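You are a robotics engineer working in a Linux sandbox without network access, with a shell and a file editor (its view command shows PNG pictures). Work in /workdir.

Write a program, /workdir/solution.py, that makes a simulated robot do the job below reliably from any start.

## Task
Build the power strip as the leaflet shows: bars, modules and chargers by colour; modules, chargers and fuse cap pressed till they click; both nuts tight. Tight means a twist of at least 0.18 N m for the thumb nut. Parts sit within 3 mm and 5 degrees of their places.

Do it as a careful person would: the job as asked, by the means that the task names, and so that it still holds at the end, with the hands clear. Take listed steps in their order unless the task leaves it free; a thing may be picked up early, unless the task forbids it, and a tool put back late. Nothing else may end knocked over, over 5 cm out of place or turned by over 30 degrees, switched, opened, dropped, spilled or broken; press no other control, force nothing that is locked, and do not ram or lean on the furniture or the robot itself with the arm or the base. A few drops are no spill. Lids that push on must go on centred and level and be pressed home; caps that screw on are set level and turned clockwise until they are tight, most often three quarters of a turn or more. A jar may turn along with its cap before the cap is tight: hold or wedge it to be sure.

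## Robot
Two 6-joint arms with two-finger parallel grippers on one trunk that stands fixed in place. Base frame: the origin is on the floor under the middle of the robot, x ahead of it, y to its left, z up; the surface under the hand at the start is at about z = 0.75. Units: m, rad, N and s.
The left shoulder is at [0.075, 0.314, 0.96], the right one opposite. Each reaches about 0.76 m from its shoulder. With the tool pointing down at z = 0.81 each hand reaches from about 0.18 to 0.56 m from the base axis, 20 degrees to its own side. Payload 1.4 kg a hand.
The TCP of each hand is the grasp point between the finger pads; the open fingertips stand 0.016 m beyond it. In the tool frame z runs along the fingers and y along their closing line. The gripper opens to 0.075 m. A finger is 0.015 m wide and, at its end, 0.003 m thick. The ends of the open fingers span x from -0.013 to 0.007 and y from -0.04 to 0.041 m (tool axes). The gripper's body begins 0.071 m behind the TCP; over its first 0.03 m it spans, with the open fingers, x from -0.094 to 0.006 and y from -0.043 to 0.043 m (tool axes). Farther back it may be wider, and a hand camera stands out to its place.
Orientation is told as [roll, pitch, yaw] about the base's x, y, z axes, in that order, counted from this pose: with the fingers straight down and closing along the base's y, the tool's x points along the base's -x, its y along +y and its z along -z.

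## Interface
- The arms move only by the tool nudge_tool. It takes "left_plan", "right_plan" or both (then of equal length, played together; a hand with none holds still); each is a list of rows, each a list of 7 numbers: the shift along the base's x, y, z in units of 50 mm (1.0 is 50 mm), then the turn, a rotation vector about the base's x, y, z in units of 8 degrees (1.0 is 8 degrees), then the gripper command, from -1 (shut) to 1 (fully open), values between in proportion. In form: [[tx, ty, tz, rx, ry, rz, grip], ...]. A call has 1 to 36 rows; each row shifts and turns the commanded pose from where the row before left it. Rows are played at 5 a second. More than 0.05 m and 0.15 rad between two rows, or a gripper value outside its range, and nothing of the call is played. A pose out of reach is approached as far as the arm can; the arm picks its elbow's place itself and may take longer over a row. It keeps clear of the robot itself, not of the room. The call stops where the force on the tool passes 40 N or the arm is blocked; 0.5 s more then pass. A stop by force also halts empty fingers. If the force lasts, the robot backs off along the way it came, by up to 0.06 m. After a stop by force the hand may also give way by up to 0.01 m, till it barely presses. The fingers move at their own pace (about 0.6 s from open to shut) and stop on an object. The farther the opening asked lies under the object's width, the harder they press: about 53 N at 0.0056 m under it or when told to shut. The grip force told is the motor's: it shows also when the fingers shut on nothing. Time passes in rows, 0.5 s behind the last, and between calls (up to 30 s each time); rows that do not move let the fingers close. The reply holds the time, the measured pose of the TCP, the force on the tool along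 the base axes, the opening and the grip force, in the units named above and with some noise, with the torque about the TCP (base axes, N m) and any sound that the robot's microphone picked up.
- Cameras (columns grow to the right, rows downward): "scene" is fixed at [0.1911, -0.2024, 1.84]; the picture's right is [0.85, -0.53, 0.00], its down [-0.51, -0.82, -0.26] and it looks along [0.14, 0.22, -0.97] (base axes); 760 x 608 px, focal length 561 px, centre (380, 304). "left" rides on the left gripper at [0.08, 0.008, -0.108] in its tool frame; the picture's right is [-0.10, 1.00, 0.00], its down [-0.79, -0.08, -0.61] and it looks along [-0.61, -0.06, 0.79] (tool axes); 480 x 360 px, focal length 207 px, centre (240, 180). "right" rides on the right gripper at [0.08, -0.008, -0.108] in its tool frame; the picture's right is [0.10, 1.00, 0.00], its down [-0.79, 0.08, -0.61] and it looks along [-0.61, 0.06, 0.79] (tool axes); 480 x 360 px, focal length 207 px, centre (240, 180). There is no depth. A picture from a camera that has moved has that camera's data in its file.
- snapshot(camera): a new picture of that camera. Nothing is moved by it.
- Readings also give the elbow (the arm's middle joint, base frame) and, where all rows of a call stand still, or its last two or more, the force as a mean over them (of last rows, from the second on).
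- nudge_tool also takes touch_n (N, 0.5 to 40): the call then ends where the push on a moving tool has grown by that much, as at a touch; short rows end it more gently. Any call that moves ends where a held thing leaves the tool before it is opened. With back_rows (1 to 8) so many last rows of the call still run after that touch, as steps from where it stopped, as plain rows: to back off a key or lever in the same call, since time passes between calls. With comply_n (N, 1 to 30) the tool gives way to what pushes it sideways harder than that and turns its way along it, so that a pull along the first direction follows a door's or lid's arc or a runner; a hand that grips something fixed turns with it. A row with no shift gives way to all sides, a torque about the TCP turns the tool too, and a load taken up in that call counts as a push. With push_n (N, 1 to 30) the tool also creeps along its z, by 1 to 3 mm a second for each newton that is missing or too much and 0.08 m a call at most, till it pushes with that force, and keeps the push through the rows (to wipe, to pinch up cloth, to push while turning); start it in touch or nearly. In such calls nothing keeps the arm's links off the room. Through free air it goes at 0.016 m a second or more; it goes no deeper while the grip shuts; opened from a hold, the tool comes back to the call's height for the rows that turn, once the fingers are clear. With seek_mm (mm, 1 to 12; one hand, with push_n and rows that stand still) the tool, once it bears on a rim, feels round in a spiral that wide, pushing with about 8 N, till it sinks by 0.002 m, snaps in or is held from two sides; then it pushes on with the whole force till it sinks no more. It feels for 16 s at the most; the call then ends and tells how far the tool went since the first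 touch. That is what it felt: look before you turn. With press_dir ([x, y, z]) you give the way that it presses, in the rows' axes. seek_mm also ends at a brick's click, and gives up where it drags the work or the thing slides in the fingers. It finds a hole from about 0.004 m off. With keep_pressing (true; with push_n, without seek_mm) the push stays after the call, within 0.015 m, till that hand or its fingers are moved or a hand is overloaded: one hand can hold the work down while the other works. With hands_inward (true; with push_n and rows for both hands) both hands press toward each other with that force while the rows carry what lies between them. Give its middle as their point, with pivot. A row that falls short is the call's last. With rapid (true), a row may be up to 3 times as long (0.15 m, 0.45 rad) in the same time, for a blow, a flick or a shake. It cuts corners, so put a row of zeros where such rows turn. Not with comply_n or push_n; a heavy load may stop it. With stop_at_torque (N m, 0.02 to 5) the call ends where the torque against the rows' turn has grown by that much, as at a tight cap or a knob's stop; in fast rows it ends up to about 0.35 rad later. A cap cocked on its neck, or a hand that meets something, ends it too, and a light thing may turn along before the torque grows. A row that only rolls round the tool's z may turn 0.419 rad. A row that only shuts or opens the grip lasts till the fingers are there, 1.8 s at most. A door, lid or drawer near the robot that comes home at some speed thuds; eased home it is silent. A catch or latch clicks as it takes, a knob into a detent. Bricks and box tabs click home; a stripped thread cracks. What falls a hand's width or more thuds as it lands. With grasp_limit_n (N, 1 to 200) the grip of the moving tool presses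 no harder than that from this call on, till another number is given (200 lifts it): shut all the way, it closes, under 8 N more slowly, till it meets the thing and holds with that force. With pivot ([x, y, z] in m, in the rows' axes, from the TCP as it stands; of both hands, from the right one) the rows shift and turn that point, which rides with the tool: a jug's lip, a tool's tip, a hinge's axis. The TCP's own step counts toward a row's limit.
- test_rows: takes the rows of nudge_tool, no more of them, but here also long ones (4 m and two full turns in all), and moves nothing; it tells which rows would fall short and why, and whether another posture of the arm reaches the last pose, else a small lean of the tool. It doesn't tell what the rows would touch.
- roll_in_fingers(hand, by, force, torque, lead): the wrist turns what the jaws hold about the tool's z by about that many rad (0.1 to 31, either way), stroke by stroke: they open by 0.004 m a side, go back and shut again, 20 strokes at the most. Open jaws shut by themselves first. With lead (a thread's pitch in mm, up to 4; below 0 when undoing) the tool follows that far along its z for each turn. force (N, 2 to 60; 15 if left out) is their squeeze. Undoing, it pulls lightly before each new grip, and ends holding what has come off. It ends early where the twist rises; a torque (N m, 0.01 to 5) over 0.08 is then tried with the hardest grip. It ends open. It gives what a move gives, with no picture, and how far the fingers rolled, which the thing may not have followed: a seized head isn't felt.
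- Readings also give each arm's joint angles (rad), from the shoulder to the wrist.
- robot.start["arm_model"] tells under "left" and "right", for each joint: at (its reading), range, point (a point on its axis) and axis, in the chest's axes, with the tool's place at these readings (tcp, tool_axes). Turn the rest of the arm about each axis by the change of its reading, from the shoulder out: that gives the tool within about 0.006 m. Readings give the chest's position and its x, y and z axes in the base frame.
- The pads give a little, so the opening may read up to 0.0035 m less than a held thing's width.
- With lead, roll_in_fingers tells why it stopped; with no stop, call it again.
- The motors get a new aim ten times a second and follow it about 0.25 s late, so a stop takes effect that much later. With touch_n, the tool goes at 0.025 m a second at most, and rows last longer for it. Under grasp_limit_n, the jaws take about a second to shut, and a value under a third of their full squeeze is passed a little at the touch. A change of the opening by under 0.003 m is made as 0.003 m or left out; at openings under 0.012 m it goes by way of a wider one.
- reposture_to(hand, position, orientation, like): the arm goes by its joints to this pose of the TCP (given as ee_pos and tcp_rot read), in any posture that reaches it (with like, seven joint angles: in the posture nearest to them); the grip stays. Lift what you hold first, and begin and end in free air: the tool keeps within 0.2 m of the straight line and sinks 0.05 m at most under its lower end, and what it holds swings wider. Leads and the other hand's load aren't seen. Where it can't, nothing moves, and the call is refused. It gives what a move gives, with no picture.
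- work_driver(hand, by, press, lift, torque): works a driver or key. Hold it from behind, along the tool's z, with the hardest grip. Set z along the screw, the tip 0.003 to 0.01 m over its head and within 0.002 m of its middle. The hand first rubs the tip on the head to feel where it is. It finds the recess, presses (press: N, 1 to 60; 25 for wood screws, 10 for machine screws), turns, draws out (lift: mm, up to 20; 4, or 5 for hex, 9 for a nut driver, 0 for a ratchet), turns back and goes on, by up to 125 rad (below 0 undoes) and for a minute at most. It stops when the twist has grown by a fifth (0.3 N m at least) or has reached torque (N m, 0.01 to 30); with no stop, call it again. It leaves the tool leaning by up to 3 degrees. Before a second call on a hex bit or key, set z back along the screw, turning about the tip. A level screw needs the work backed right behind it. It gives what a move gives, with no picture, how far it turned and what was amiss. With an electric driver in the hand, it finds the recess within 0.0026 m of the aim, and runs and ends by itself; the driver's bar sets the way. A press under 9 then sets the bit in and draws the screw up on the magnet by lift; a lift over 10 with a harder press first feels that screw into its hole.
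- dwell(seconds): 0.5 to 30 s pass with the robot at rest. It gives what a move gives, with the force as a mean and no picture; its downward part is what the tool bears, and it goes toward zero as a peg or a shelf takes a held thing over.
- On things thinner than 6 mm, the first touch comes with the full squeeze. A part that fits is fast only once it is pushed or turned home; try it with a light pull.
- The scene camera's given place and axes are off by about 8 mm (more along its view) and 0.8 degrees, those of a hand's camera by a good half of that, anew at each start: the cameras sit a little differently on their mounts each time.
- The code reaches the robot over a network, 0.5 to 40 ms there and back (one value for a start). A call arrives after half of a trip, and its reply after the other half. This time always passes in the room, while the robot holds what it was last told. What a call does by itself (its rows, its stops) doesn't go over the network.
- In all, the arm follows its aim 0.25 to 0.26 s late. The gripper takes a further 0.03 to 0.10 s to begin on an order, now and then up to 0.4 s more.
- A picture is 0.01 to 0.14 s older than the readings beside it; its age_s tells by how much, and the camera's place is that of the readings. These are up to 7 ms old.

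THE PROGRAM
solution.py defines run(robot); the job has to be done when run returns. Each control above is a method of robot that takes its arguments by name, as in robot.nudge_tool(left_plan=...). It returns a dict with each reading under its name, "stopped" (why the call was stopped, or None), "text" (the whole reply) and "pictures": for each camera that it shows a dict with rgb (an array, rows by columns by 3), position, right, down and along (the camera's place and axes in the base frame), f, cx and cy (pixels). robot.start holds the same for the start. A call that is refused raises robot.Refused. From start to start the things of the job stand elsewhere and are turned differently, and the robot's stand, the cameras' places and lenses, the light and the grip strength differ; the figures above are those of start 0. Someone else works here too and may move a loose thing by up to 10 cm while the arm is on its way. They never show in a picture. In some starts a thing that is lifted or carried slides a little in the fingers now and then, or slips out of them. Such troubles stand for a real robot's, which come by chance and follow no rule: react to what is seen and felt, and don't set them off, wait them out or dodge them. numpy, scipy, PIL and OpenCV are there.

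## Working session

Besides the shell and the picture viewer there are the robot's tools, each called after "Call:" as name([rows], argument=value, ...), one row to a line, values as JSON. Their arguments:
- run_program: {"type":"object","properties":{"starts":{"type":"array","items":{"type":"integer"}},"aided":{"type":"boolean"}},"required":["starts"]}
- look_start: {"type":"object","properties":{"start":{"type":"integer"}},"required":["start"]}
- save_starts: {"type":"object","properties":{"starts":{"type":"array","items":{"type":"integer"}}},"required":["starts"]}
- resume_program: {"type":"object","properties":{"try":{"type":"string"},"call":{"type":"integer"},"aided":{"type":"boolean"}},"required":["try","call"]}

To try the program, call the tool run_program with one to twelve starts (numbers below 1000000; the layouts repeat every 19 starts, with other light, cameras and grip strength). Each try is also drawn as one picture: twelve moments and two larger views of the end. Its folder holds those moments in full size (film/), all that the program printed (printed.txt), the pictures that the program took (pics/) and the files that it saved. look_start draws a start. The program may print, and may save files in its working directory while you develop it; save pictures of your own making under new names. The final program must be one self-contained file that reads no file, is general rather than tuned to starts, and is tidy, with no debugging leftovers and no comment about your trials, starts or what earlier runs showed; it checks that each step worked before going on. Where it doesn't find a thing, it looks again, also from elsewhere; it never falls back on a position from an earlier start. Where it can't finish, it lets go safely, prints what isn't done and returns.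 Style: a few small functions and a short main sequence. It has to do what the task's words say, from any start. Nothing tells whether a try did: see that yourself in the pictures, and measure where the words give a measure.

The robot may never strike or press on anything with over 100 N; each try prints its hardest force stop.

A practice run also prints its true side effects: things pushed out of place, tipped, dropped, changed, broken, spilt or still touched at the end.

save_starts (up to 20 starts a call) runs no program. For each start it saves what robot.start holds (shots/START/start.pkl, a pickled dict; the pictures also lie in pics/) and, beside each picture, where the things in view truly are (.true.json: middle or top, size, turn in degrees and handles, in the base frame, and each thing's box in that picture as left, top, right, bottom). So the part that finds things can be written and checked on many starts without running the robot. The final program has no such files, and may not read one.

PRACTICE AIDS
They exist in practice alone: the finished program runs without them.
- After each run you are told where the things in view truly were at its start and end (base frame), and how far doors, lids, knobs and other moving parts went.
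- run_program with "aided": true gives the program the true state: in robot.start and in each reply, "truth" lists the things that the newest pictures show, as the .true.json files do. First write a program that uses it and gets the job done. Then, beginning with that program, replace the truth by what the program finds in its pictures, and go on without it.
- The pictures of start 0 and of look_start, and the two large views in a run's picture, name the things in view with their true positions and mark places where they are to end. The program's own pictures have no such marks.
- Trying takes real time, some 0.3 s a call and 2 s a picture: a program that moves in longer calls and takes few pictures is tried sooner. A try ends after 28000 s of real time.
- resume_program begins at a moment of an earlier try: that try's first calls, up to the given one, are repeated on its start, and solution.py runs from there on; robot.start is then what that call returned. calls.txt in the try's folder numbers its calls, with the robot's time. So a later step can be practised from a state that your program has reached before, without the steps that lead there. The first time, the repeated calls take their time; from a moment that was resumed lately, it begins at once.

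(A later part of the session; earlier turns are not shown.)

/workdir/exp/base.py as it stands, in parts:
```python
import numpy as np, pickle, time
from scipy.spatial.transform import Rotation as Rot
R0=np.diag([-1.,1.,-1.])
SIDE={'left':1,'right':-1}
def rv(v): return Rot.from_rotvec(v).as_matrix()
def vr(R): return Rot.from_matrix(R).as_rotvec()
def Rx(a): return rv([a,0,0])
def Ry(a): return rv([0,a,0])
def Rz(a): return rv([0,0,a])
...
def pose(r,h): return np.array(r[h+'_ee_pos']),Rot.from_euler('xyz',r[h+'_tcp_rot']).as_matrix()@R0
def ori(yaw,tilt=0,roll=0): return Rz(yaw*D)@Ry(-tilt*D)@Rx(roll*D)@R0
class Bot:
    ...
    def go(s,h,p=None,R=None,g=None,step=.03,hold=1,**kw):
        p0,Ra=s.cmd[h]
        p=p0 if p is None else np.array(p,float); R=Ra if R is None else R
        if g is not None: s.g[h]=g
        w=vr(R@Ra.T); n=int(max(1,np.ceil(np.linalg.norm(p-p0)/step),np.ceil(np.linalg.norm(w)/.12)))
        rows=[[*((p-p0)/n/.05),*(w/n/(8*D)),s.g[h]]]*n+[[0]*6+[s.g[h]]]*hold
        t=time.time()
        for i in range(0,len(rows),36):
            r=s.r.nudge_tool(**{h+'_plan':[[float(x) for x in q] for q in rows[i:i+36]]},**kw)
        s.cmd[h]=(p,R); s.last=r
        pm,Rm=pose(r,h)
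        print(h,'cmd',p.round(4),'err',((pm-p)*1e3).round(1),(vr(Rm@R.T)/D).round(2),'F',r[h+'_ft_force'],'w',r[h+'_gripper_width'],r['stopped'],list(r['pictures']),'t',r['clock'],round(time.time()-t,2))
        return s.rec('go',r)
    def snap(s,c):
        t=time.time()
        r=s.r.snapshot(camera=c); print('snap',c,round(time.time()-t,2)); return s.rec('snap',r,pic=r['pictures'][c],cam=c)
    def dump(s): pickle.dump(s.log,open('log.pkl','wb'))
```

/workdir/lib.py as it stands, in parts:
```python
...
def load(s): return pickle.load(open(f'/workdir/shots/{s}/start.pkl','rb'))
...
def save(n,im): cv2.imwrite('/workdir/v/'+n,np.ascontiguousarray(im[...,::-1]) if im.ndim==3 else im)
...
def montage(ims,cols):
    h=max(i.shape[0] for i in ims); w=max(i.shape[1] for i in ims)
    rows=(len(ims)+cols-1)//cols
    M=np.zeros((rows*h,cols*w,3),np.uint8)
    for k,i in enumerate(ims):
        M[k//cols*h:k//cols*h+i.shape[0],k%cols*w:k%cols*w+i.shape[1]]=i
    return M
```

View /workdir/v/a.png

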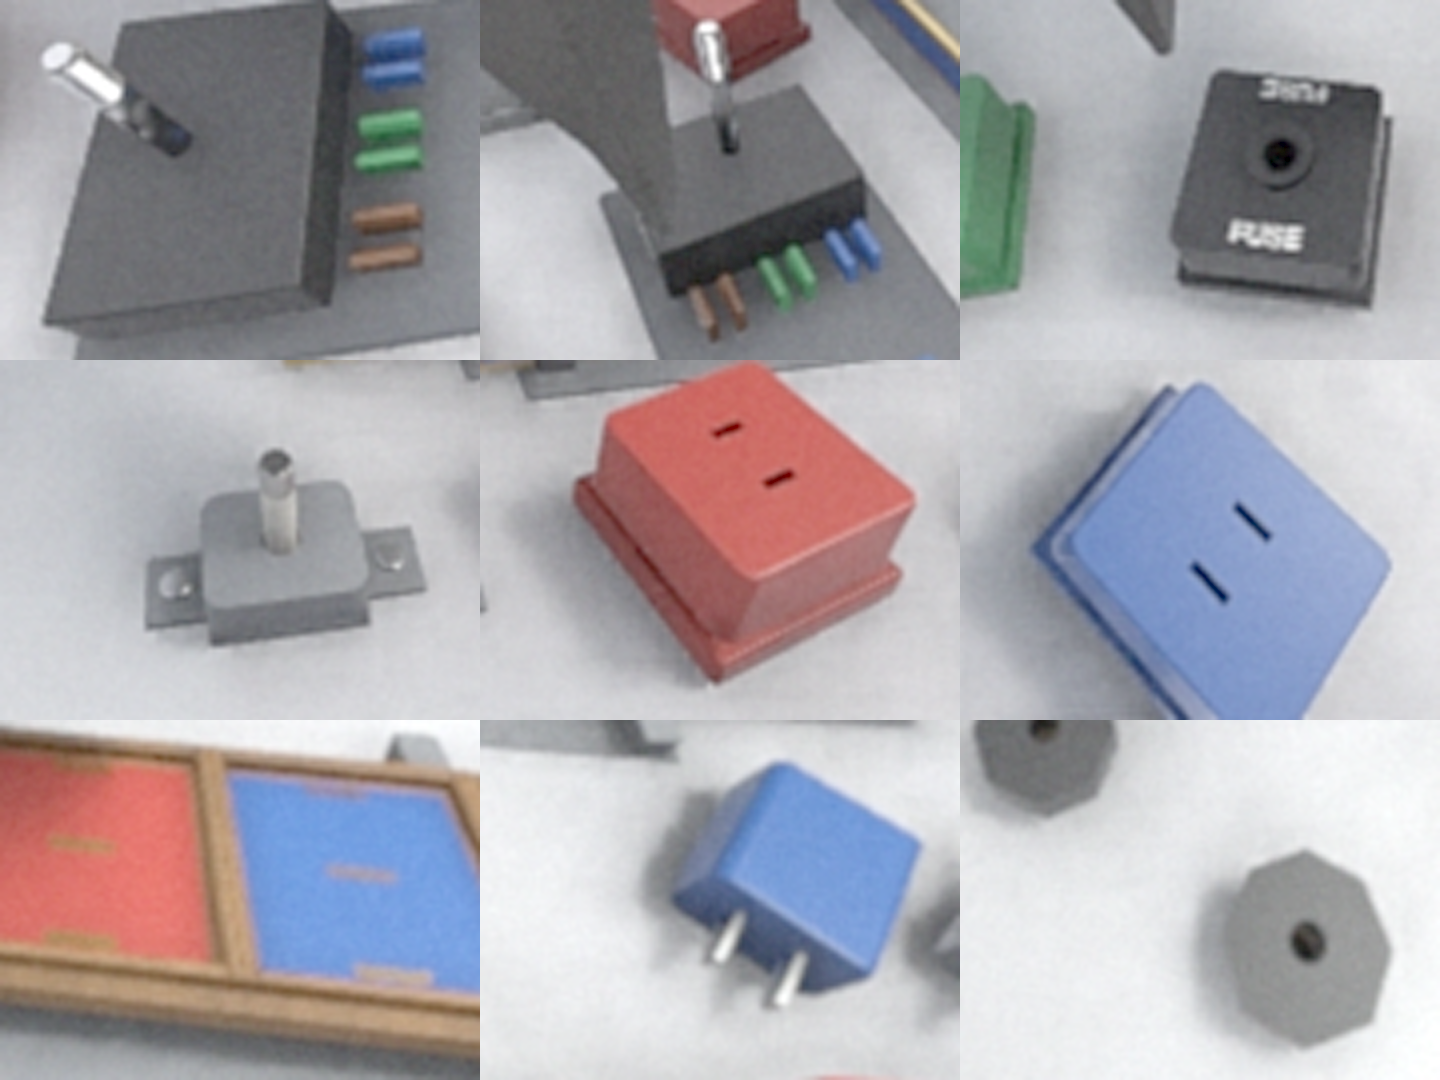

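```bash
cd /workdir; cat >> exp/base.py <<'E'
LO=np.array([-2.5,-1.53,.035,-1.535,-1.535,-2.059]); HI=np.array([2.5,2.059,3.05,1.535,1.535,2.059])
def fk(h,q):
    R=Rz(q[0]); p=np.array([.06,.3*SIDE[h],.96])+R@[.02,0,0]
    R=R@Ry(q[1]); p=p+R@[0,0,.264]
    R=R@Ry(q[2]-np.pi/2); p=p+R@[.245,0,.06]
    R=R@Ry(q[3]-np.pi/2); p=p+R@[0,0,-.074]
    R=R@Rx(q[4])@Rz(q[5])@R0
    return p+R@[.044,0,.1663],R
def ik(h,p,R):
    w=p-R@[.044,0,.1663]-[.06,.3*SIDE[h],.96]
    a=np.arctan2(w[1],w[0])
    th,q5,q6=Rot.from_matrix(Rz(-a)@R@R0).as_euler('YXZ')
    r=np.hypot(w[0],w[1])-.02+.074*np.sin(th); z=w[2]+.074*np.cos(th)
    l1,l2=.264,np.hypot(.245,.06)
    c=(r*r+z*z-l1*l1-l2*l2)/(2*l1*l2)
    if abs(c)>1: return None
    e=np.arccos(c)
    q2=np.arctan2(r,z)-np.arctan2(l2*np.sin(e),l1+l2*c)
    q3=e+np.arctan2(.06,.245)
    return np.array([a,q2,q3,th-q2-q3+np.pi,q5,q6])
def ok(h,p,R):
    q=ik(h,np.array(p),R)
    return q is not None and (q>LO+.05).all() and (q<HI-.05).all() and q[2]>.55
def joints(r,h):
    q=np.array(r[h+'_joint angles'])[[0,1,3,4,5,6]]; s=SIDE[h]
    return np.array([-s*q[0],q[1],q[2],q[3],s*(q[4]-np.pi/2),s*q[5]])
E
cat > exp/e2.py <<'E'
def run(robot):
    b=Bot(robot)
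    c=np.array(robot.start['truth'][0]['centre'])
    rng=np.random.default_rng(int(c[0]*1e4+c[1]*1e3)+1000)
    try:
        for h,o in (('left','right'),('right','left')):
            s=SIDE[h]
            b.go(o,[.22,-s*.5,.97],ori(-s*30))
            b.snap('scene')
            b.go(h,[.36,s*.22,.88],ori(-s*20,10))
            q=ik(h,*b.cmd[h])
            for d in [.2]*6+[-.15]*14+[.6,.3,.1,.1,0,.05,.05,2,-2,1,-1]:
                q=q+d*D
                b.go(h,*fk(h,q),hold=0); b.log[-1]['dead']=h
            n=0
            while n<36:
                p=np.array([c[0]+rng.uniform(-.12,.15),c[1]+s*rng.uniform(-.15,.42),rng.uniform(.845,.92)])
                head=np.arctan2(p[1]-.3*s,p[0]-.06)/D
                R=rv(Rz(head*D)@[0,-rng.uniform(-5,25)*D,0])@ori(head+rng.uniform(-100,100),rng.uniform(-8,8),rng.uniform(-8,8))
                pa,Ra=b.cmd[h]
                if not all(ok(h,pa+(p-pa)*t,rv(vr(R@Ra.T)*t)@Ra) for t in np.linspace(.05,1,20)): continue
                v=R.T@(c-[0,0,.02]-p)-[.08,0,-.108]; z=v@[-.61,0,.79]
                if z<.05 or abs(v[1]/z)>1.3 or not -.9<v@[-.79,0,-.61]/z<.1: continue
                b.go(h,p,R,step=.04); b.snap(h); n+=1
            b.go(h,[.25,s*.4,.93],ori(0,0))
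            b.go(h,[c[0]+.1,s*.52,.84],ori(s*30,20))
            for g in (1,.6,.2,-.2,-.6,-1):
                b.go(h,g=g); b.snap(h); b.log[-1]['finger']=g
            b.go(h,[.25,s*.4,.93],ori(0,0),g=1)
    finally: b.dump()
E
cat exp/base.py exp/e2.py > solution.py; python3 - <<'E'
import sys; sys.path.insert(0,'exp')
from base import *
np.set_printoptions(precision=3,suppress=True,linewidth=200)
L=pickle.load(open('runs/003_start0/log.pkl','rb'))
for d in L[3::6]:
    if d['tag']=='go':
        for h in SIDE:
            print((ik(h,*pose(d,h))-joints(d,h))/D)
E
```

```text
[ 0.083 -0.049  0.007 -0.042 -0.023 -0.028]
[ 0.026  0.061 -0.098 -0.005  0.002  0.089]
[ 0.023 -0.031 -0.025 -0.08  -0.013 -0.023]
[-0.009  0.049 -0.037  0.083  0.    -0.105]
[-0.055 -0.071  0.062 -0.071  0.069 -0.026]
[ 0.012  0.045 -0.033  0.084  0.    -0.126]
[ 0.046 -0.038 -0.023 -0.03  -0.014 -0.037]
[-0.009  0.049 -0.037  0.083  0.    -0.105]
```

Call:
run_program(starts=[0,3,12], aided=true)

```text
start 0: the program ran to its end; ended at 297 s after 242 calls; force stops 0; side effects: none; picture: runs/004_start0/film.png
truly, at the start (base frame, m): strip chassis middle [0.388, 0.122, 0.784], turned -87.0 degrees; brown bus bar middle [0.576, 0.296, 0.759], turned -89.0 degrees; green bus bar middle [0.529, 0.314, 0.761], turned -87.0 degrees; blue bus bar middle [0.463, 0.31, 0.761], turned -87.0 degrees; module deck middle [0.517, -0.082, 0.766], turned -87.0 degrees; face plate middle [0.284, 0.111, 0.764], turned -86.0 degrees; end block middle [0.284, -0.13, 0.76], turned -94.0 degrees; end block middle [0.309, -0.353, 0.76], turned -137.0 degrees; fuse module middle [0.312, 0.491, 0.766], turned -101.0 degrees; lamp module middle [0.322, 0.386, 0.765], turned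 -96.0 degrees; white socket module middle [0.217, 0.502, 0.764], turned 0.0 degrees; red socket module middle [0.403, 0.379, 0.764], turned -71.0 degrees; blue socket module middle [0.247, 0.415, 0.764], turned 38.0 degrees; usb module middle [0.317, 0.575, 0.764], turned 4.0 degrees; thumb nut middle [0.26, -0.281, 0.758], turned 48.0 degrees; thumb nut middle [0.289, -0.228, 0.758], turned -80.0 degrees
truly, at the end (base frame, m): strip chassis middle [0.388, 0.122, 0.784], turned -87.0 degrees; brown bus bar middle [0.576, 0.296, 0.759], turned -89.0 degrees; green bus bar middle [0.529, 0.314, 0.761], turned -87.0 degrees; blue bus bar middle [0.463, 0.31, 0.761], turned -87.0 degrees; module deck middle [0.517, -0.082, 0.766], turned -87.0 degrees; face plate middle [0.284, 0.111, 0.764], turned -86.0 degrees; end block middle [0.284, -0.13, 0.76], turned -94.0 degrees; end block middle [0.309, -0.353, 0.76], turned -137.0 degrees; fuse module middle [0.312, 0.491, 0.766], turned -101.0 degrees; lamp module middle [0.322, 0.386, 0.765], turned -96.0 degrees; white socket module middle [0.217, 0.502, 0.764], turned 0.0 degrees; red socket module middle [0.403, 0.379, 0.764], turned -71.0 degrees; blue socket module middle [0.247, 0.415, 0.764], turned 38.0 degrees; usb module middle [0.317, 0.575, 0.764], turned 4.0 degrees; thumb nut middle [0.26, -0.281, 0.758], turned 48.0 degrees; thumb nut middle [0.289, -0.228, 0.758], turned -80.0 degrees
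, 0.2] w 0.075 None [] t 262.5 0.99
snap right 0.49
right cmd [ 0.38   -0.0562  0.9114] err [ 0.6 -0.7 -2.1] [ 0.11  0.14 -0.11] F [0.4, 1.5, -0.9] w 0.075 None [] t 265.2 1.54
snap right 0.72
right cmd [ 0.3332 -0.004   0.8465] err [ 2.4 -2.8  3.7] [-0.11 -0.38  0.38] F [0.1, -0.2, 0.8] w 0.075 None [] t 266.6 0.82
snap right 0.46
right cmd [ 0.3887 -0.0118  0.86  ] err [-1.  -3.2 -2.3] [-0.09  0.51  0.91] F [0.1, 1.1, 0.9] w 0.075 None [] t 268.6 1.08
snap right 0.52
right cmd [ 0.2885 -0.0099  0.906 ] err [ 1.  -4.9  0.7] [ 0.32 -0.27  0.45] F [0.4, -0.5, 0.0] w 0.075 None [] t 270.4 1.01
snap right 0.52
right cmd [ 0.4052 -0.1441  0.8874] err [ 0.4 -3.4 -2.2] [-0.7   0.25 -0.03] F [0.9, 0.8, 0.7] w 0.075 None [] t 273.5 1.89
snap right 0.56
right cmd [0.3284 0.1088 0.8797] err [-0.2 -5.7  0.2] [-0.04 -0.28 -0.32] F [-0.1, -0.1, -0.9] w 0.075 None [] t 275.7 1.36
snap right 0.53
right cmd [0.3772 0.0296 0.9192] err [-2.2 -3.4 -0.3] [ 0.44 -0.03  0.66] F [-1.2, -1.2, -0.6] w 0.075 None [] t 278.7 1.77
snap right 0.53
right cmd [ 0.3717 -0.052   0.9127] err [-0.3 -3.1 -2.4] [-0.52  0.15 -0.08] F [1.0, 1.7, -0.1] w 0.075 None [] t 280.5 1.01
snap right 0.74
right cmd [ 0.3384 -0.2691  0.8655] err [ 0.7 -2.6 -1.3] [-0.39  0.19  0.31] F [-0.2, -0.3, 0.6] w 0.075 None [] t 282.9 1.46
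snap right 0.89
right cmd [ 0.25 -0.4   0.93] err [-1.8 -2.5 -3. ] [0.29 0.   0.17] F [-0.4, 0.4, 0.3] w 0.075 None [] t 284.8 1.06
right cmd [ 0.488 -0.52   0.84 ] err [-0.7 -1.8  1.8] [ 0.33 -0.18  0.86] F [-2.5, 1.0, 0.3] w 0.075 None [] t 287.6 1.43
right cmd [ 0.488 -0.52   0.84 ] err [-0.7 -1.9  1.9] [ 0.33 -0.18  0.86] F [-1.5, 1.1, 0.7] w 0.075 None [] t 288.5 0.46
snap right 0.62
right cmd [ 0.488 -0.52   0.84 ] err [-1.  -2.4  1.9] [-0.05 -0.1   0.61] F [-1.7, 0.2, 0.1] w 0.06 None [] t 289.7 0.63
snap right 0.62
right cmd [ 0.488 -0.52   0.84 ] err [-0.9 -2.2  1.9] [ 0.04 -0.15  0.47] F [-1.6, 0.6, -0.8] w 0.045 None [] t 290.9 0.87
snap right 0.59
right cmd [ 0.488 -0.52   0.84 ] err [-1.2 -2.8  1.9] [ 0.04 -0.15  0.36] F [-0.7, -0.3, 0.0] w 0.03 None [] t 292.0 0.71
snap right 0.64
right cmd [ 0.488 -0.52   0.84 ] err [-1.1 -2.6  1.9] [ 0.04 -0.15  0.47] F [-0.5, -0.2, 0.7] w 0.015 None [] t 293.2 0.79
snap right 0.5
right cmd [ 0.488 -0.52   0.84 ] err [-1.  -2.5  1.9] [ 0.04 -0.15  0.47] F [0.4, 0.8, 0.4] w 0.0 None [] t 294.4 0.79
snap right 0.59
right cmd [ 0.25 -0.4   0.93] err [ 0.3 -4.6 -0.4] [ 0.17 -0.23 -0.23] F [0.6, -0.4, 0.0] w 0.075 None [] t 297.1 1.59

start 3: the program ran to its end; ended at 275 s after 242 calls; force stops 0; side effects: none; picture: runs/004_start3/film.png
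truly, at the start (base frame, m): strip chassis middle [0.438, 0.021, 0.784], turned -87.0 degrees; brown bus bar middle [0.546, 0.212, 0.761], turned -87.0 degrees; green bus bar middle [0.61, 0.211, 0.751], turned -87.0 degrees; blue bus bar middle [0.513, 0.21, 0.761], turned -87.0 degrees; module deck middle [0.567, -0.182, 0.766], turned -87.0 degrees; face plate middle [0.303, 0.011, 0.764], turned -85.0 degrees; end block middle [0.323, -0.413, 0.76], turned -152.0 degrees; end block middle [0.485, -0.289, 0.76], turned -168.0 degrees; fuse module middle [0.372, 0.393, 0.766], turned -97.0 degrees; lamp module middle [0.371, 0.267, 0.765], turned -87.0 degrees; white socket module middle [0.275, 0.397, 0.764], turned 56.0 degrees; red socket module middle [0.443, 0.289, 0.764], turned -91.0 degrees; blue socket module middle [0.3, 0.26, 0.764], turned -51.0 degrees; usb module middle [0.449, 0.505, 0.764], turned 151.0 degrees; thumb nut middle [0.349, -0.251, 0.758], turned 94.0 degrees; thumb nut middle [0.345, -0.304, 0.758], turned 135.0 degrees
truly, at the end (base frame, m): strip chassis middle [0.438, 0.021, 0.784], turned -87.0 degrees; brown bus bar middle [0.546, 0.212, 0.761], turned -87.0 degrees; green bus bar middle [0.61, 0.211, 0.751], turned -87.0 degrees; blue bus bar middle [0.513, 0.21, 0.761], turned -87.0 degrees; module deck middle [0.567, -0.182, 0.766], turned -87.0 degrees; face plate middle [0.303, 0.011, 0.764], turned -85.0 degrees; end block middle [0.323, -0.413, 0.76], turned -152.0 degrees; end block middle [0.485, -0.289, 0.76], turned -168.0 degrees; fuse module middle [0.372, 0.393, 0.766], turned -97.0 degrees; lamp module middle [0.371, 0.267, 0.765], turned -87.0 degrees; white socket module middle [0.275, 0.397, 0.764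], turned 56.0 degrees; red socket module middle [0.443, 0.289, 0.764], turned -91.0 degrees; blue socket module middle [0.3, 0.26, 0.764], turned -51.0 degrees; usb module middle [0.449, 0.505, 0.764], turned 151.0 degrees; thumb nut middle [0.349, -0.251, 0.758], turned 94.0 degrees; thumb nut middle [0.345, -0.304, 0.758], turned 135.0 degrees
.8] w 0.075 None [] t 241.2 0.99
snap right 0.54
right cmd [ 0.3595 -0.1219  0.9173] err [-5.5  2.8 -2.6] [-0.69  0.56 -0.1 ] F [1.7, 1.4, -0.2] w 0.075 None [] t 243.0 1.05
snap right 0.57
right cmd [ 0.3761 -0.2375  0.8842] err [-3.2  3.2  0.1] [0.28 0.45 0.5 ] F [1.7, -0.3, -0.2] w 0.075 None [] t 246.7 2.43
snap right 0.44
right cmd [ 0.4096 -0.2966  0.8672] err [-3.5  3.9  1.1] [ 0.42 -0.06  0.15] F [-1.9, 1.1, 0.6] w 0.075 None [] t 248.1 0.78
snap right 0.48
right cmd [ 0.4199 -0.3017  0.92  ] err [-4.2  3.   1. ] [-0.07  0.15 -0.17] F [-3.0, -1.0, 0.0] w 0.075 None [] t 249.4 0.95
snap right 0.48
right cmd [0.4898 0.002  0.8631] err [-3.8  2.3  2.3] [-0.09 -0.09 -0.01] F [-2.3, -1.8, 0.4] w 0.075 None [] t 252.2 1.54
snap right 0.39
right cmd [ 0.5087 -0.1205  0.9071] err [-4.3  4.4  1.3] [-0.01  0.54  0.36] F [1.3, 0.8, -0.2] w 0.075 None [] t 253.7 1.02
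snap right 0.41
right cmd [ 0.4116 -0.1195  0.8801] err [-2.8  3.9 -1.1] [-0.16 -0.03  0.57] F [0.5, 1.3, 0.5] w 0.075 None [] t 255.8 1.39
snap right 0.91
right cmd [0.4873 0.0372 0.8683] err [-6.   2.4  1.2] [0.24 0.13 0.48] F [-1.9, -1.5, -0.4] w 0.075 None [] t 257.6 1.09
snap right 0.54
right cmd [ 0.3554 -0.2476  0.911 ] err [-4.2  2.8  1.5] [0.15 0.12 0.01] F [1.4, -0.4, 0.1] w 0.075 None [] t 259.9 1.37
snap right 0.53
right cmd [ 0.25 -0.4   0.93] err [-5.5  3.   0. ] [ 0.11 -0.23  0.  ] F [0.3, 1.1, -1.5] w 0.075 None [] t 262.3 1.43
right cmd [ 0.538 -0.52   0.84 ] err [-3.5  2.5  1.8] [ 0.39 -0.08  0.46] F [-2.2, 0.4, -0.1] w 0.075 None [] t 265.2 1.71
right cmd [ 0.538 -0.52   0.84 ] err [-3.5  2.4  1.9] [ 0.39 -0.08  0.46] F [-1.7, 2.0, 0.4] w 0.075 None [] t 266.1 0.58
snap right 0.52
right cmd [ 0.538 -0.52   0.84 ] err [-3.3  2.   0.4] [ 0.24 -0.13  0.19] F [1.6, 0.2, 1.3] w 0.0601 None [] t 267.3 0.61
snap right 0.54
right cmd [ 0.538 -0.52   0.84 ] err [-3.3  1.9  0.4] [ 0.24 -0.13  0.19] F [0.7, -0.8, -0.9] w 0.0451 None [] t 268.4 0.6
snap right 0.58
right cmd [ 0.538 -0.52   0.84 ] err [-3.3  1.9  0.4] [ 0.24 -0.13  0.19] F [0.5, -0.6, 0.1] w 0.0299 None [] t 269.6 0.58
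snap right 0.91
right cmd [ 0.538 -0.52   0.84 ] err [-3.3  1.9  0.4] [ 0.24 -0.13  0.19] F [1.1, 0.2, -0.3] w 0.015 None [] t 270.7 0.63
snap right 0.59
right cmd [ 0.538 -0.52   0.84 ] err [-3.3  1.9  0.4] [ 0.24 -0.13  0.19] F [0.4, -0.9, -0.1] w 0.0 None [] t 271.8 0.76
snap right 0.58
right cmd [ 0.25 -0.4   0.93] err [-2.2  2.4  0. ] [ 0.52  0.11 -0.29] F [-0.2, -0.6, -0.1] w 0.0748 None [] t 274.8 1.94

start 12: the program ran to its end; ended at 292 s after 242 calls; force stops 0; side effects: none; picture: runs/004_start12/film.png
truly, at the start (base frame, m): strip chassis middle [0.382, -0.025, 0.784], turned -86.0 degrees; brown bus bar middle [0.496, 0.162, 0.761], turned -87.0 degrees; green bus bar middle [0.55, 0.168, 0.759], turned -88.0 degrees; blue bus bar middle [0.463, 0.16, 0.761], turned -87.0 degrees; module deck middle [0.531, -0.27, 0.766], turned -79.0 degrees; face plate middle [0.256, -0.039, 0.764], turned -82.0 degrees; end block middle [0.295, -0.273, 0.76], turned 69.0 degrees; end block middle [0.411, -0.512, 0.76], turned 125.0 degrees; cartridge fuse middle [0.398, 0.307, 0.769], turned -87.0 degrees; fuse module middle [0.345, 0.313, 0.766], turned -94.0 degrees; lamp module middle [0.323, 0.231, 0.765], turned -92.0 degrees; white socket module middle [0.23, 0.32, 0.764], turned -83.0 degrees; red socket module middle [0.403, 0.227, 0.764], turned -88.0 degrees; blue socket module middle [0.25, 0.221, 0.764], turned 6.0 degrees; usb module middle [0.285, 0.41, 0.764], turned 9.0 degrees; thumb nut middle [0.299, -0.335, 0.758], turned -26.0 degrees
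truly, at the end (base frame, m): strip chassis middle [0.382, -0.025, 0.784], turned -86.0 degrees; brown bus bar middle [0.496, 0.162, 0.761], turned -87.0 degrees; green bus bar middle [0.55, 0.168, 0.759], turned -88.0 degrees; blue bus bar middle [0.463, 0.16, 0.761], turned -87.0 degrees; module deck middle [0.531, -0.27, 0.766], turned -79.0 degrees; face plate middle [0.256, -0.039, 0.764], turned -82.0 degrees; end block middle [0.295, -0.273, 0.76], turned 69.0 degrees; end block middle [0.411, -0.512, 0.76], turned 125.0 degrees; cartridge fuse middle [0.398, 0.307, 0.769], turned -87.0 degrees; fuse module middle [0.345, 0.313, 0.766], turned -94.0 degrees; lamp module middle [0.323, 0.231, 0.765], turned -92.0 degrees; white socket module middle [0.23, 0.32, 0.764], turned -83.0 degrees; red socket module middle [0.403, 0.227, 0.764], turned -88.0 degrees; blue socket module middle [0.25, 0.221, 0.764], turned 6.0 degrees; usb module middle [0.285, 0.41, 0.764], turned 9.0 degrees; thumb nut middle [0.299, -0.335, 0.758], turned -26.0 degrees
1 None [] t 249.6 1.14
snap right 0.5
right cmd [ 0.2624 -0.2057  0.8974] err [-1.  -3.1 -1.4] [ 0.28  0.01 -0.85] F [1.4, 0.9, 0.8] w 0.0751 None [] t 251.9 1.43
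snap right 0.34
right cmd [ 0.3643 -0.0256  0.8582] err [-3.3 -3.3  1.8] [-0.14  0.28 -0.33] F [-0.3, -1.7, -0.2] w 0.0751 None [] t 254.7 1.61
snap right 0.67
right cmd [ 0.3789 -0.0441  0.9082] err [-2.  -5.7 -1. ] [-0.17  0.24  0.  ] F [1.2, 0.9, 0.5] w 0.0751 None [] t 257.6 1.77
snap right 0.42
right cmd [ 0.3272 -0.0839  0.917 ] err [-1.5 -3.  -1. ] [-0.05  0.13 -0.85] F [1.8, 1.7, 0.3] w 0.0751 None [] t 261.5 2.29
snap right 0.47
right cmd [ 0.2907 -0.0447  0.9166] err [-1.2 -4.5 -1. ] [-0.55  0.24 -0.25] F [-0.6, 0.3, -0.2] w 0.0751 None [] t 263.9 1.37
snap right 0.58
right cmd [ 0.2789 -0.0186  0.9123] err [-1.4 -4.4  0.9] [ 0.01 -0.11 -0.6 ] F [-0.5, -2.1, -0.2] w 0.0751 None [] t 266.6 1.49
snap right 0.51
right cmd [ 0.2658 -0.0566  0.891 ] err [-2.4 -3.4 -0.8] [-0.46  0.39 -0.02] F [2.0, 2.0, 0.9] w 0.0751 None [] t 269.1 1.56
snap right 0.66
right cmd [ 0.3625 -0.0403  0.8555] err [-4.5 -3.6  0.9] [-0.24 -0.33 -0.24] F [-0.3, 1.4, 0.4] w 0.0751 None [] t 271.6 1.44
snap right 0.5
right cmd [0.3423 0.0942 0.9114] err [-3.6 -5.6 -2.9] [-0.28  0.8   0.05] F [-2.6, -3.8, -0.7] w 0.0751 None [] t 275.6 2.27
snap right 0.57
right cmd [ 0.25 -0.4   0.93] err [-1.7 -4.8  2.5] [-0.11  0.23 -0.23] F [-0.6, 0.9, -0.2] w 0.0751 None [] t 279.7 2.21
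right cmd [ 0.482 -0.52   0.84 ] err [-4.8 -0.5  3.3] [0.38 0.45 0.13] F [-1.5, 0.9, -0.3] w 0.0751 None [] t 282.4 1.59
right cmd [ 0.482 -0.52   0.84 ] err [-4.9 -0.4  3.4] [0.38 0.45 0.13] F [-1.6, 0.4, -1.2] w 0.0751 None [] t 283.4 0.52
snap right 0.95
right cmd [ 0.482 -0.52   0.84 ] err [-3.  -1.5  3.5] [0.4  0.37 0.04] F [-0.9, 1.0, 0.1] w 0.0599 None [] t 284.5 0.63
snap right 0.56
right cmd [ 0.482 -0.52   0.84 ] err [-3.  -1.5  3.5] [ 0.4   0.37 -0.02] F [-0.2, 0.4, -0.1] w 0.045 None [] t 285.6 0.88
snap right 0.63
right cmd [ 0.482 -0.52   0.84 ] err [-3.  -1.5  3.5] [0.45 0.34 0.05] F [0.2, -0.5, -0.2] w 0.0301 None [] t 286.7 0.61
snap right 0.64
right cmd [ 0.482 -0.52   0.84 ] err [-3.  -1.5  3.5] [ 0.4   0.37 -0.14] F [-0.2, -0.8, 0.0] w 0.0149 None [] t 287.9 0.75
snap right 0.57
right cmd [ 0.482 -0.52   0.84 ] err [-3.  -1.5  3.5] [ 0.4   0.37 -0.02] F [0.0, 0.5, 0.8] w 0.0 None [] t 289.0 0.67
snap right 0.59
right cmd [ 0.25 -0.4   0.93] err [-0.6 -7.1  0. ] [ 0.12  0.11 -0.8 ] F [0.3, 0.0, -0.1] w 0.0751 None [] t 291.7 1.8
```

```bash
cd /workdir; python3 - <<'E'
import sys; sys.path.insert(0,'exp')
from base import *
np.set_printoptions(precision=2,suppress=True,linewidth=200)
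L=pickle.load(open('runs/004_start3/log.pkl','rb'))
h='right'
Ds=[d for d in L if d.get('dead')==h]
q0=ik(h,*Ds[0]['cmd'][h])
for d in Ds:
    print('%.2f'%((ik(h,*d['cmd'][h])-q0)[0]/D),(ik(h,*pose(d,h))-q0)/D)
for s in (0,3,12):
  L=pickle.load(open(f'runs/004_start{s}/log.pkl','rb'))
  for h in SIDE:
    E=np.array([pose(L[i-1],h)[0]-L[i-1]['cmd'][h][0] for i,d in enumerate(L) if d.get('cam')==h and 'finger' not in d])*1e3
    print(s,h,[E[k:k+9].mean(0) for k in (0,9,18,27)])
E
```

```text
0.00 [-0.01 -0.26 -0.35  0.28  0.   -0.22]
0.20 [ 0.11 -0.11  0.09  0.23  0.18  0.07]
0.40 [0.43 0.31 0.05 0.48 0.12 0.1 ]
0.60 [0.66 0.42 0.47 0.54 0.29 0.44]
0.80 [0.73 0.49 0.59 0.94 0.89 0.61]
1.00 [1.02 0.91 0.74 1.04 0.71 0.62]
0.85 [0.95 0.91 0.86 0.91 0.7  0.57]
0.70 [0.7  0.94 0.78 0.93 0.85 0.82]
0.55 [0.61 0.91 0.73 0.88 0.73 0.62]
0.40 [0.55 0.54 0.52 0.51 0.52 0.56]
0.25 [0.26 0.57 0.46 0.54 0.52 0.56]
0.10 [0.11 0.43 0.19 0.36 0.45 0.42]
-0.05 [-0.04  0.36  0.23  0.16  0.33  0.28]
-0.20 [-0.21 -0.17  0.24 -0.15  0.06  0.21]
-0.35 [-0.14 -0.19 -0.11 -0.1  -0.23 -0.26]
-0.50 [-0.43 -0.14 -0.45 -0.1  -0.22 -0.37]
-0.65 [-0.3  -0.22 -0.54 -0.28 -0.42 -0.67]
-0.80 [-0.45 -0.67 -0.65 -0.72 -0.73 -0.88]
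-0.95 [-0.71 -0.74 -0.64 -0.78 -0.73 -0.9 ]
-1.10 [-0.86 -0.68 -1.28 -0.78 -0.77 -1.05]
-0.50 [-0.63 -0.47 -1.02 -0.44 -0.72 -0.76]
-0.20 [-0.4  -0.24 -0.4  -0.28 -0.27 -0.4 ]
-0.10 [-0.22 -0.19 -0.24 -0.16 -0.34 -0.35]
-0.00 [-0.08 -0.18 -0.17  0.06 -0.31 -0.32]
-0.00 [-0.04 -0.21 -0.01 -0.01 -0.31 -0.35]
0.05 [-0.09 -0.04 -0.06  0.34 -0.26 -0.13]
0.10 [ 0.06 -0.09 -0.03  0.32 -0.03 -0.16]
2.10 [2.07 1.82 1.82 2.12 1.69 1.66]
0.10 [0.4  0.78 0.2  0.57 0.25 0.19]
1.10 [1.08 0.98 0.58 1.16 0.98 0.95]
0.10 [ 0.23  0.99 -0.1   0.66  0.38  0.3 ]
0 left [array([-0.29, -1.27, -0.82]), array([ 0.1 , -0.48, -1.91]), array([-0.32, -1.31, -1.86]), array([ 2.13, -3.76, -2.25])]
0 right [array([-0.23, -2.55, -0.2 ]), array([-0.27, -2.86, -0.96]), array([ 0.1 , -3.68, -0.57]), array([ 0.16, -3.31, -0.67])]
3 left [array([-0.1 , -0.5 , -0.28]), array([-0.28, -0.33, -1.24]), array([-1.85,  1.21,  0.25]), array([-2.4 ,  1.26,  0.46])]
3 right [array([-1.74,  1.28,  1.15]), array([-3.88,  3.25,  0.99]), array([-2.82,  2.19,  1.11]), array([-4.17,  3.2 ,  0.55])]
12 left [array([-1.59,  1.07,  0.74]), array([-0.64, -0.03, -0.12]), array([ 3.46,  0.1 , -0.22]), array([3.37, 1.86, 0.48])]
12 right [array([-0.62, -0.78, -0.32]), array([ 1.99, -1.24, -0.39]), array([-0.27, -2.91, -0.63]), array([-2.31, -4.08, -0.49])]
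```

```bash
cd /workdir; python3 - <<'E'
s=open('exp/base.py').read()
s=s.replace("import numpy as np, pickle, time","import numpy as np, pickle, time, builtins\nLOG=[]\ndef say(*a):\n    if not LOG: LOG.append(open('log.txt','w'))\n    builtins.print(*a,file=LOG[0],flush=True)")
s=s.replace("print(h,'cmd'","say(h,'cmd'").replace("print('snap'","say('snap'")
open('exp/base.py','w').write(s)
E
cat > exp/e3.py <<'E'
def run(robot):
    b=Bot(robot); h='right'
    def seq(name,steps,n=1,hold=0,dwell=False,**kw):
        p0=pose(b.last,h)[0]; c=np.zeros(3); out=[]
        for d in steps:
            d=np.array(d,float); c=c+d
            r=robot.nudge_tool(right_plan=[[*map(float,d/50/n),0,0,0,1]]*n+[[0]*6+[1]]*hold,**kw)
            e=(pose(r,h)[0]-p0)*1e3
            if dwell:
                r=robot.dwell(seconds=1); e=np.r_[e,(pose(r,h)[0]-p0)*1e3]
            out.append(np.r_[c,e]); b.last=r
        b.log.append((name,np.array(out)))
    try:
        b.go(h,[.4,-.15,.92],ori(20,10),hold=3)
        seq('dwell',[[0,0,-.5]]*8,dwell=True)
        seq('tiny',[[0,0,-.01]]*8)
        seq('touch',[[0,0,-.5]]*8,touch_n=20)
        seq('slow',[[0,0,-2]]*6,n=8)
        seq('5mm',[[0,0,-5],[0,0,5]]*4,n=1,hold=1)
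        seq('x',[[.5,0,0]]*6+[[-.5,0,0]]*6)
        seq('rapid',[[0,0,.5]]*8,rapid=True)
        seq('big',[[0,0,40],[0,0,-40]]*5,n=2)
        r=robot.test_rows(right_plan=[[4,0,0,0,0,0,1],[4,0,0,0,0,0,1]]); say(r)
        p=[.4,-.15,.9]
        for k in range(5):
            p[2]-=.001
            r=robot.reposture_to(hand=h,position=p,orientation=[0,-.17,.35]); say(p,r['right_ee_pos'],r['right_tcp_rot'],r['clock'])
    finally: b.dump()
E
cat exp/base.py exp/e3.py > solution.py
```

```text
(no output)
```

Call:
run_program(starts=[0], aided=true)

```text
start 0: the program ran to its end; ended at 80 s after 83 calls; force stops 0; side effects: none; picture: runs/005_start0/film.png
truly, at the start (base frame, m): strip chassis middle [0.388, 0.122, 0.784], turned -87.0 degrees; brown bus bar middle [0.576, 0.296, 0.759], turned -89.0 degrees; green bus bar middle [0.529, 0.314, 0.761], turned -87.0 degrees; blue bus bar middle [0.463, 0.31, 0.761], turned -87.0 degrees; module deck middle [0.517, -0.082, 0.766], turned -87.0 degrees; face plate middle [0.284, 0.111, 0.764], turned -86.0 degrees; end block middle [0.284, -0.13, 0.76], turned -94.0 degrees; end block middle [0.309, -0.353, 0.76], turned -137.0 degrees; fuse module middle [0.312, 0.491, 0.766], turned -101.0 degrees; lamp module middle [0.322, 0.386, 0.765], turned -96.0 degrees; white socket module middle [0.217, 0.502, 0.764], turned 0.0 degrees; red socket module middle [0.403, 0.379, 0.764], turned -71.0 degrees; blue socket module middle [0.247, 0.415, 0.764], turned 38.0 degrees; usb module middle [0.317, 0.575, 0.764], turned 4.0 degrees; thumb nut middle [0.26, -0.281, 0.758], turned 48.0 degrees; thumb nut middle [0.289, -0.228, 0.758], turned -80.0 degrees
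truly, at the end (base frame, m): strip chassis middle [0.388, 0.122, 0.784], turned -87.0 degrees; brown bus bar middle [0.576, 0.296, 0.759], turned -89.0 degrees; green bus bar middle [0.529, 0.314, 0.761], turned -87.0 degrees; blue bus bar middle [0.463, 0.31, 0.761], turned -87.0 degrees; module deck middle [0.517, -0.082, 0.766], turned -87.0 degrees; face plate middle [0.284, 0.111, 0.764], turned -86.0 degrees; end block middle [0.284, -0.13, 0.76], turned -94.0 degrees; end block middle [0.309, -0.353, 0.76], turned -137.0 degrees; fuse module middle [0.312, 0.491, 0.766], turned -101.0 degrees; lamp module middle [0.322, 0.386, 0.765], turned -96.0 degrees; white socket module middle [0.217, 0.502, 0.764], turned 0.0 degrees; red socket module middle [0.403, 0.379, 0.764], turned -71.0 degrees; blue socket module middle [0.247, 0.415, 0.764], turned 38.0 degrees; usb module middle [0.317, 0.575, 0.764], turned 4.0 degrees; fuse cap middle [0.408, 0.608, 0.762], turned -97.0 degrees; white test charger middle [0.429, -0.256, 0.761], turned 133.0 degrees
```

```bash
cd /workdir; cat runs/005_start0/log.txt | cut -c1-900; python3 - <<'E'
import pickle,numpy as np
for n,a in pickle.load(open('runs/005_start0/log.pkl','rb')):
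    print(n)
    for k in range(3,a.shape[1]): print('  ','xyz'[k%3],' '.join('%5.1f'%v for v in a[:,k]-a[:,k%3]))
E
```

```text
right cmd [ 0.4  -0.15  0.92] err [-2.3 -0.5  0.7] [-0.13 -0.14  0.08] F [-0.5, -0.2, 0.7] w 0.075 None [] t 2.4 1.3
{'stopped': None, 'text': 'right hand would fall short: row 1, 2 (row 1: joint 4 at its end (1 is at the shoulder); short by 0.064 m and 0.0 rad; no clear posture reaches the last pose from here)', 'right hand would fall short': 'row 1, 2 (row 1: joint 4 at its end (1 is at the shoulder); short by 0.064 m and 0.0 rad; no clear posture reaches the last pose from here)', 'truth': [{'name': 'strip chassis', 'centre': [0.388, 0.122, 0.784], 'size': [0.39, 0.074, 0.069], 'yaw': -87.0, 'tilt': 0, 'foot_top_z': [0.75, 0.819]}, {'name': 'brown bus bar', 'centre': [0.576, 0.296, 0.759], 'size': [0.289, 0.003, 0.018], 'yaw': -89.0, 'tilt': 0, 'foot_top_z': [0.75, 0.768]}, {'name': 'green bus bar', 'centre': [0.529, 0.314, 0.761], 'size': [0.289, 0.003, 0.018], 'yaw': -87.0, 'tilt': 0, 'foot_top_z': [0.752, 0.77]}, {'name': 'blue bus bar', 'centre': [0.463, 0.31, 0.761], 'size': [0.289, 0.003, 0.01
[0.4, -0.15, 0.899] [0.4003, -0.1504, 0.9013] [-0.004, -0.178, 0.354] 77.2
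[0.4, -0.15, 0.898] [0.4007, -0.151, 0.9005] [-0.003, -0.178, 0.353] 77.9
[0.4, -0.15, 0.897] [0.4006, -0.1501, 0.9] [-0.003, -0.18, 0.355] 78.7
[0.4, -0.15, 0.896] [0.4006, -0.1501, 0.8988] [-0.003, -0.18, 0.355] 79.4
[0.4, -0.15, 0.895] [0.4003, -0.1502, 0.898] [-0.003, -0.181, 0.355] 80.1Traceback (most recent call last):
  File "<stdin>", line 2, in <module>
ValueError: too many values to unpack (expected 2)
```

```bash
cd /workdir; python3 - <<'E'
import pickle,numpy as np
for n,a in pickle.load(open('runs/005_start0/log.pkl','rb'))[1:]:
    print(n)
    for k in range(3,a.shape[1]): print('  ','xyz'[k%3],' '.join('%4.1f'%v for v in a[:,k]-a[:,k%3]))
E
```

```text
dwell
   x  0.0 -0.3 -0.3 -0.1 -0.1 -0.1  0.7  0.7
   y  0.0 -0.1 -0.1  0.2  0.2  0.2  0.2  0.2
   z  0.5  0.2  0.7  0.2  0.7  1.2  0.6  1.1
   x  0.0 -0.3 -0.3 -0.1 -0.1 -0.1  0.7  0.7
   y  0.0 -0.1 -0.1  0.2  0.2  0.2  0.2  0.2
   z  0.5  0.2  0.7  0.2  0.7  1.2  0.6  1.1
tiny
   x  0.0  0.0  0.0  0.0  0.0  0.0  0.0  0.0
   y  0.0  0.0  0.0  0.0  0.0  0.0  0.0  0.0
   z  0.0  0.0  0.0  0.0  0.1  0.1  0.1  0.1
touch
   x  1.2  1.2  2.0  1.8  1.8  1.1  1.2  1.2
   y  0.5  0.5  0.1  0.0  0.0 -0.1 -0.3 -0.3
   z  0.2  0.7  0.5  0.2  0.7 -0.2  0.1  0.6
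slow
   x  0.3  0.8  1.2  0.5 -0.1  1.4
   y  0.5  0.5  0.4  0.5  0.1  0.4
   z  0.7  2.5  2.0  1.8  2.8  2.8
5mm
   x -0.4 -2.0  0.0 -1.6 -0.4 -1.8  0.5 -2.4
   y  0.4 -0.8  0.5 -0.5  0.2 -0.5  0.5 -0.7
   z  0.3 -4.2 -0.3 -3.6 -0.0 -4.0 -0.0 -4.1
x
   x  0.7  0.7  0.5  0.7  0.2  0.6  1.1  1.6  2.2  2.4  2.3  2.2
   y  0.5  1.1  0.6  0.6  0.6  1.1  1.1  1.1  0.9  0.9  0.8  0.6
   z  1.0  1.7  1.8  1.9  1.9  2.6  2.6  2.6  2.6  2.4  1.7  1.5
rapid
   x  0.0  0.1  0.0 -0.4 -0.4 -0.4 -1.0 -1.1
   y  0.0 -0.2  0.2  0.3  0.3  0.3 -0.5 -0.3
   z -0.5 -0.8 -1.5 -1.9 -2.4 -2.9 -3.6 -3.2
big
   x -0.2  0.0 -0.5  1.1 -0.7  1.2 -0.6  0.7 -1.0  1.6
   y  0.0 -0.7 -0.9  0.0 -0.4  0.1 -1.3  0.8 -0.9  0.0
   z -0.8  6.5 -2.0  6.3 -1.1  8.4  1.0  7.5 -0.2  7.6
```

```bash
cd /workdir
mkdir -p src; cat > src/a_geo.py <<'E'
import time

import cv2
import numpy as np
from scipy.spatial import ConvexHull
from scipy.spatial.transform import Rotation

MM, DEG = 1e-3, np.pi / 180
TABLE = 0.75
X, Y, Z = np.eye(3)


# ---------------------------------------------------------------- poses

def turn(vector):
    return cv2.Rodrigues(np.array(vector, float))[0]


def turn_vector(matrix):
    return Rotation.from_matrix(matrix).as_rotvec()


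def pose(place=(0, 0, 0), axes=np.eye(3)):
    T = np.eye(4)
    T[:3, :3], T[:3, 3] = axes, place
    return T


def inv(T):
    return pose(-T[:3, :3].T @ T[:3, 3], T[:3, :3].T)


def apply(T, points):
    return points @ T[:3, :3].T + T[:3, 3]


def moved(T, step):
    """T shifted by step[:3] and turned about its own origin by step[3:], along the parent's axes."""
    return pose(T[:3, 3] + step[:3], turn(step[3:]) @ T[:3, :3] if len(step) > 3 else T[:3, :3])


def gap(T, origin):
    """The step that moves origin to T."""
    return np.r_[T[:3, 3] - origin[:3, 3], turn_vector(T[:3, :3] @ origin[:3, :3].T)]


def size(v):
    return np.linalg.norm(v, axis=-1)


def unit(v):
    return v / np.maximum(size(v), 1e-12)[..., None]


def cross_matrix(v):
    return np.array([[0, -v[2], v[1]], [v[2], 0, -v[0]], [-v[1], v[0], 0]])


E
cat > src/b_shape.py <<'E'
# ---------------------------------------------------------------- shapes

class Shape:
    """Convex solids, each (corners in mm, colour, edge radius), with sample points on their edges."""

    def __init__(self, solids, spacing=2.0):
        self.solids = [corners * MM for corners, _, _ in solids]
        self.corners = np.vstack(self.solids)
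        self.colours = np.array([colour for _, colour, _ in solids], float)
        planes, rows, self.first, offset = [], [], [], 0
        for index, (corners, _, radius) in enumerate(solids):
            hull = ConvexHull(corners * MM)
            printed = np.ptp(corners, axis=0).min() < 0.15
            self.first.append(sum(map(len, planes)))
            planes.append(np.unique(hull.equations.round(7), axis=0))
            for a, b in {(a, b) for a, near in enumerate(hull.neighbors) for b in near if a < b}:
                na, nb = hull.equations[a, :3], hull.equations[b, :3]
                i, j = np.intersect1d(hull.simplices[a], hull.simplices[b])
                if na @ nb > 0.9999 or (printed and i < len(corners) / 2):
                    continue
                count = int(max(1, round(size(corners[i] - corners[j]) / spacing)))
                rows += [[offset + i, offset + j, (k + 0.5) / count, index, radius * MM, *na, *nb] for k in range(count)]
            offset += len(corners)
        self.planes = np.vstack(planes).astype(np.float32)
        rows = np.array(rows)
        self.ends, self.part = rows[:, :2].astype(int), rows[:, 2:3]
        start, end = self.corners[self.ends.T]
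        self.points, self.tangents = start + (end - start) * self.part, unit(end - start)
        self.owner, self.radius = rows[:, 3].astype(int), rows[:, 4:5]
        self.faces = rows[:, 5:].reshape(-1, 2, 3)
        self.low, self.high = self.corners.min(0), self.corners.max(0)

    def cast(self, T, rays):
        """Depth and solid first met by each camera ray, with the shape at T in the camera's frame."""
        normals = self.planes[:, :3] @ T[:3, :3].T.astype(np.float32)
        height = (normals @ T[:3, 3] - self.planes[:, 3]).astype(np.float32)
        slope = normals @ rays.T.astype(np.float32) + np.float32(1e-12)
        depth = height[:, None] / slope
        enter = np.maximum.reduceat(np.where(slope < 0, depth, 0), self.first)
        leave = np.minimum.reduceat(np.where(slope > 0, depth, 9), self.first)
        enter[(enter >= leave) | (enter <= 0)] = 9
        return enter.min(0), enter.argmin(0)


def prism(outline, z0, z1, colour, at=(0, 0), radius=0.0):
    outline = np.array(outline, float) + at
    return np.vstack([np.c_[outline, np.full(len(outline), z)] for z in (z0, z1)]), colour, radius


def oblong(length, width, corner=0.0):
    signs = np.array([[1, 1], [-1, 1], [-1, -1], [1, -1]])
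    angles = np.linspace(0, 90, 4) * DEG if corner else [0]
    return [s * [length / 2 - corner, width / 2 - corner] + corner * np.array([np.cos(a + k * np.pi / 2), np.sin(a + k * np.pi / 2)])
            for k, s in enumerate(signs) for a in angles]


def disc(diameter, sides=16):
    angles = np.arange(sides) * 2 * np.pi / sides
    return np.c_[np.cos(angles), np.sin(angles)] * diameter / 2


def decal(outline, z, colour, at=(0, 0)):
    return prism(outline, z, z + 0.1, colour, at)


E
python3 - <<'E'
from lib import *
for s in (0,3,12):
  L=pickle.load(open(f'runs/004_start{s}/log.pkl','rb'))
  P=[d['pic'] for d in L if d['tag']=='snap' and d['cam']!='scene']
  if s==0: ims=[]
  ims+=[P[5]['rgb'],P[50]['rgb'],P[41 if s!=3 else 82]['rgb']]
save('a.png',montage(ims,3))
E
```

```text
(no output)
```

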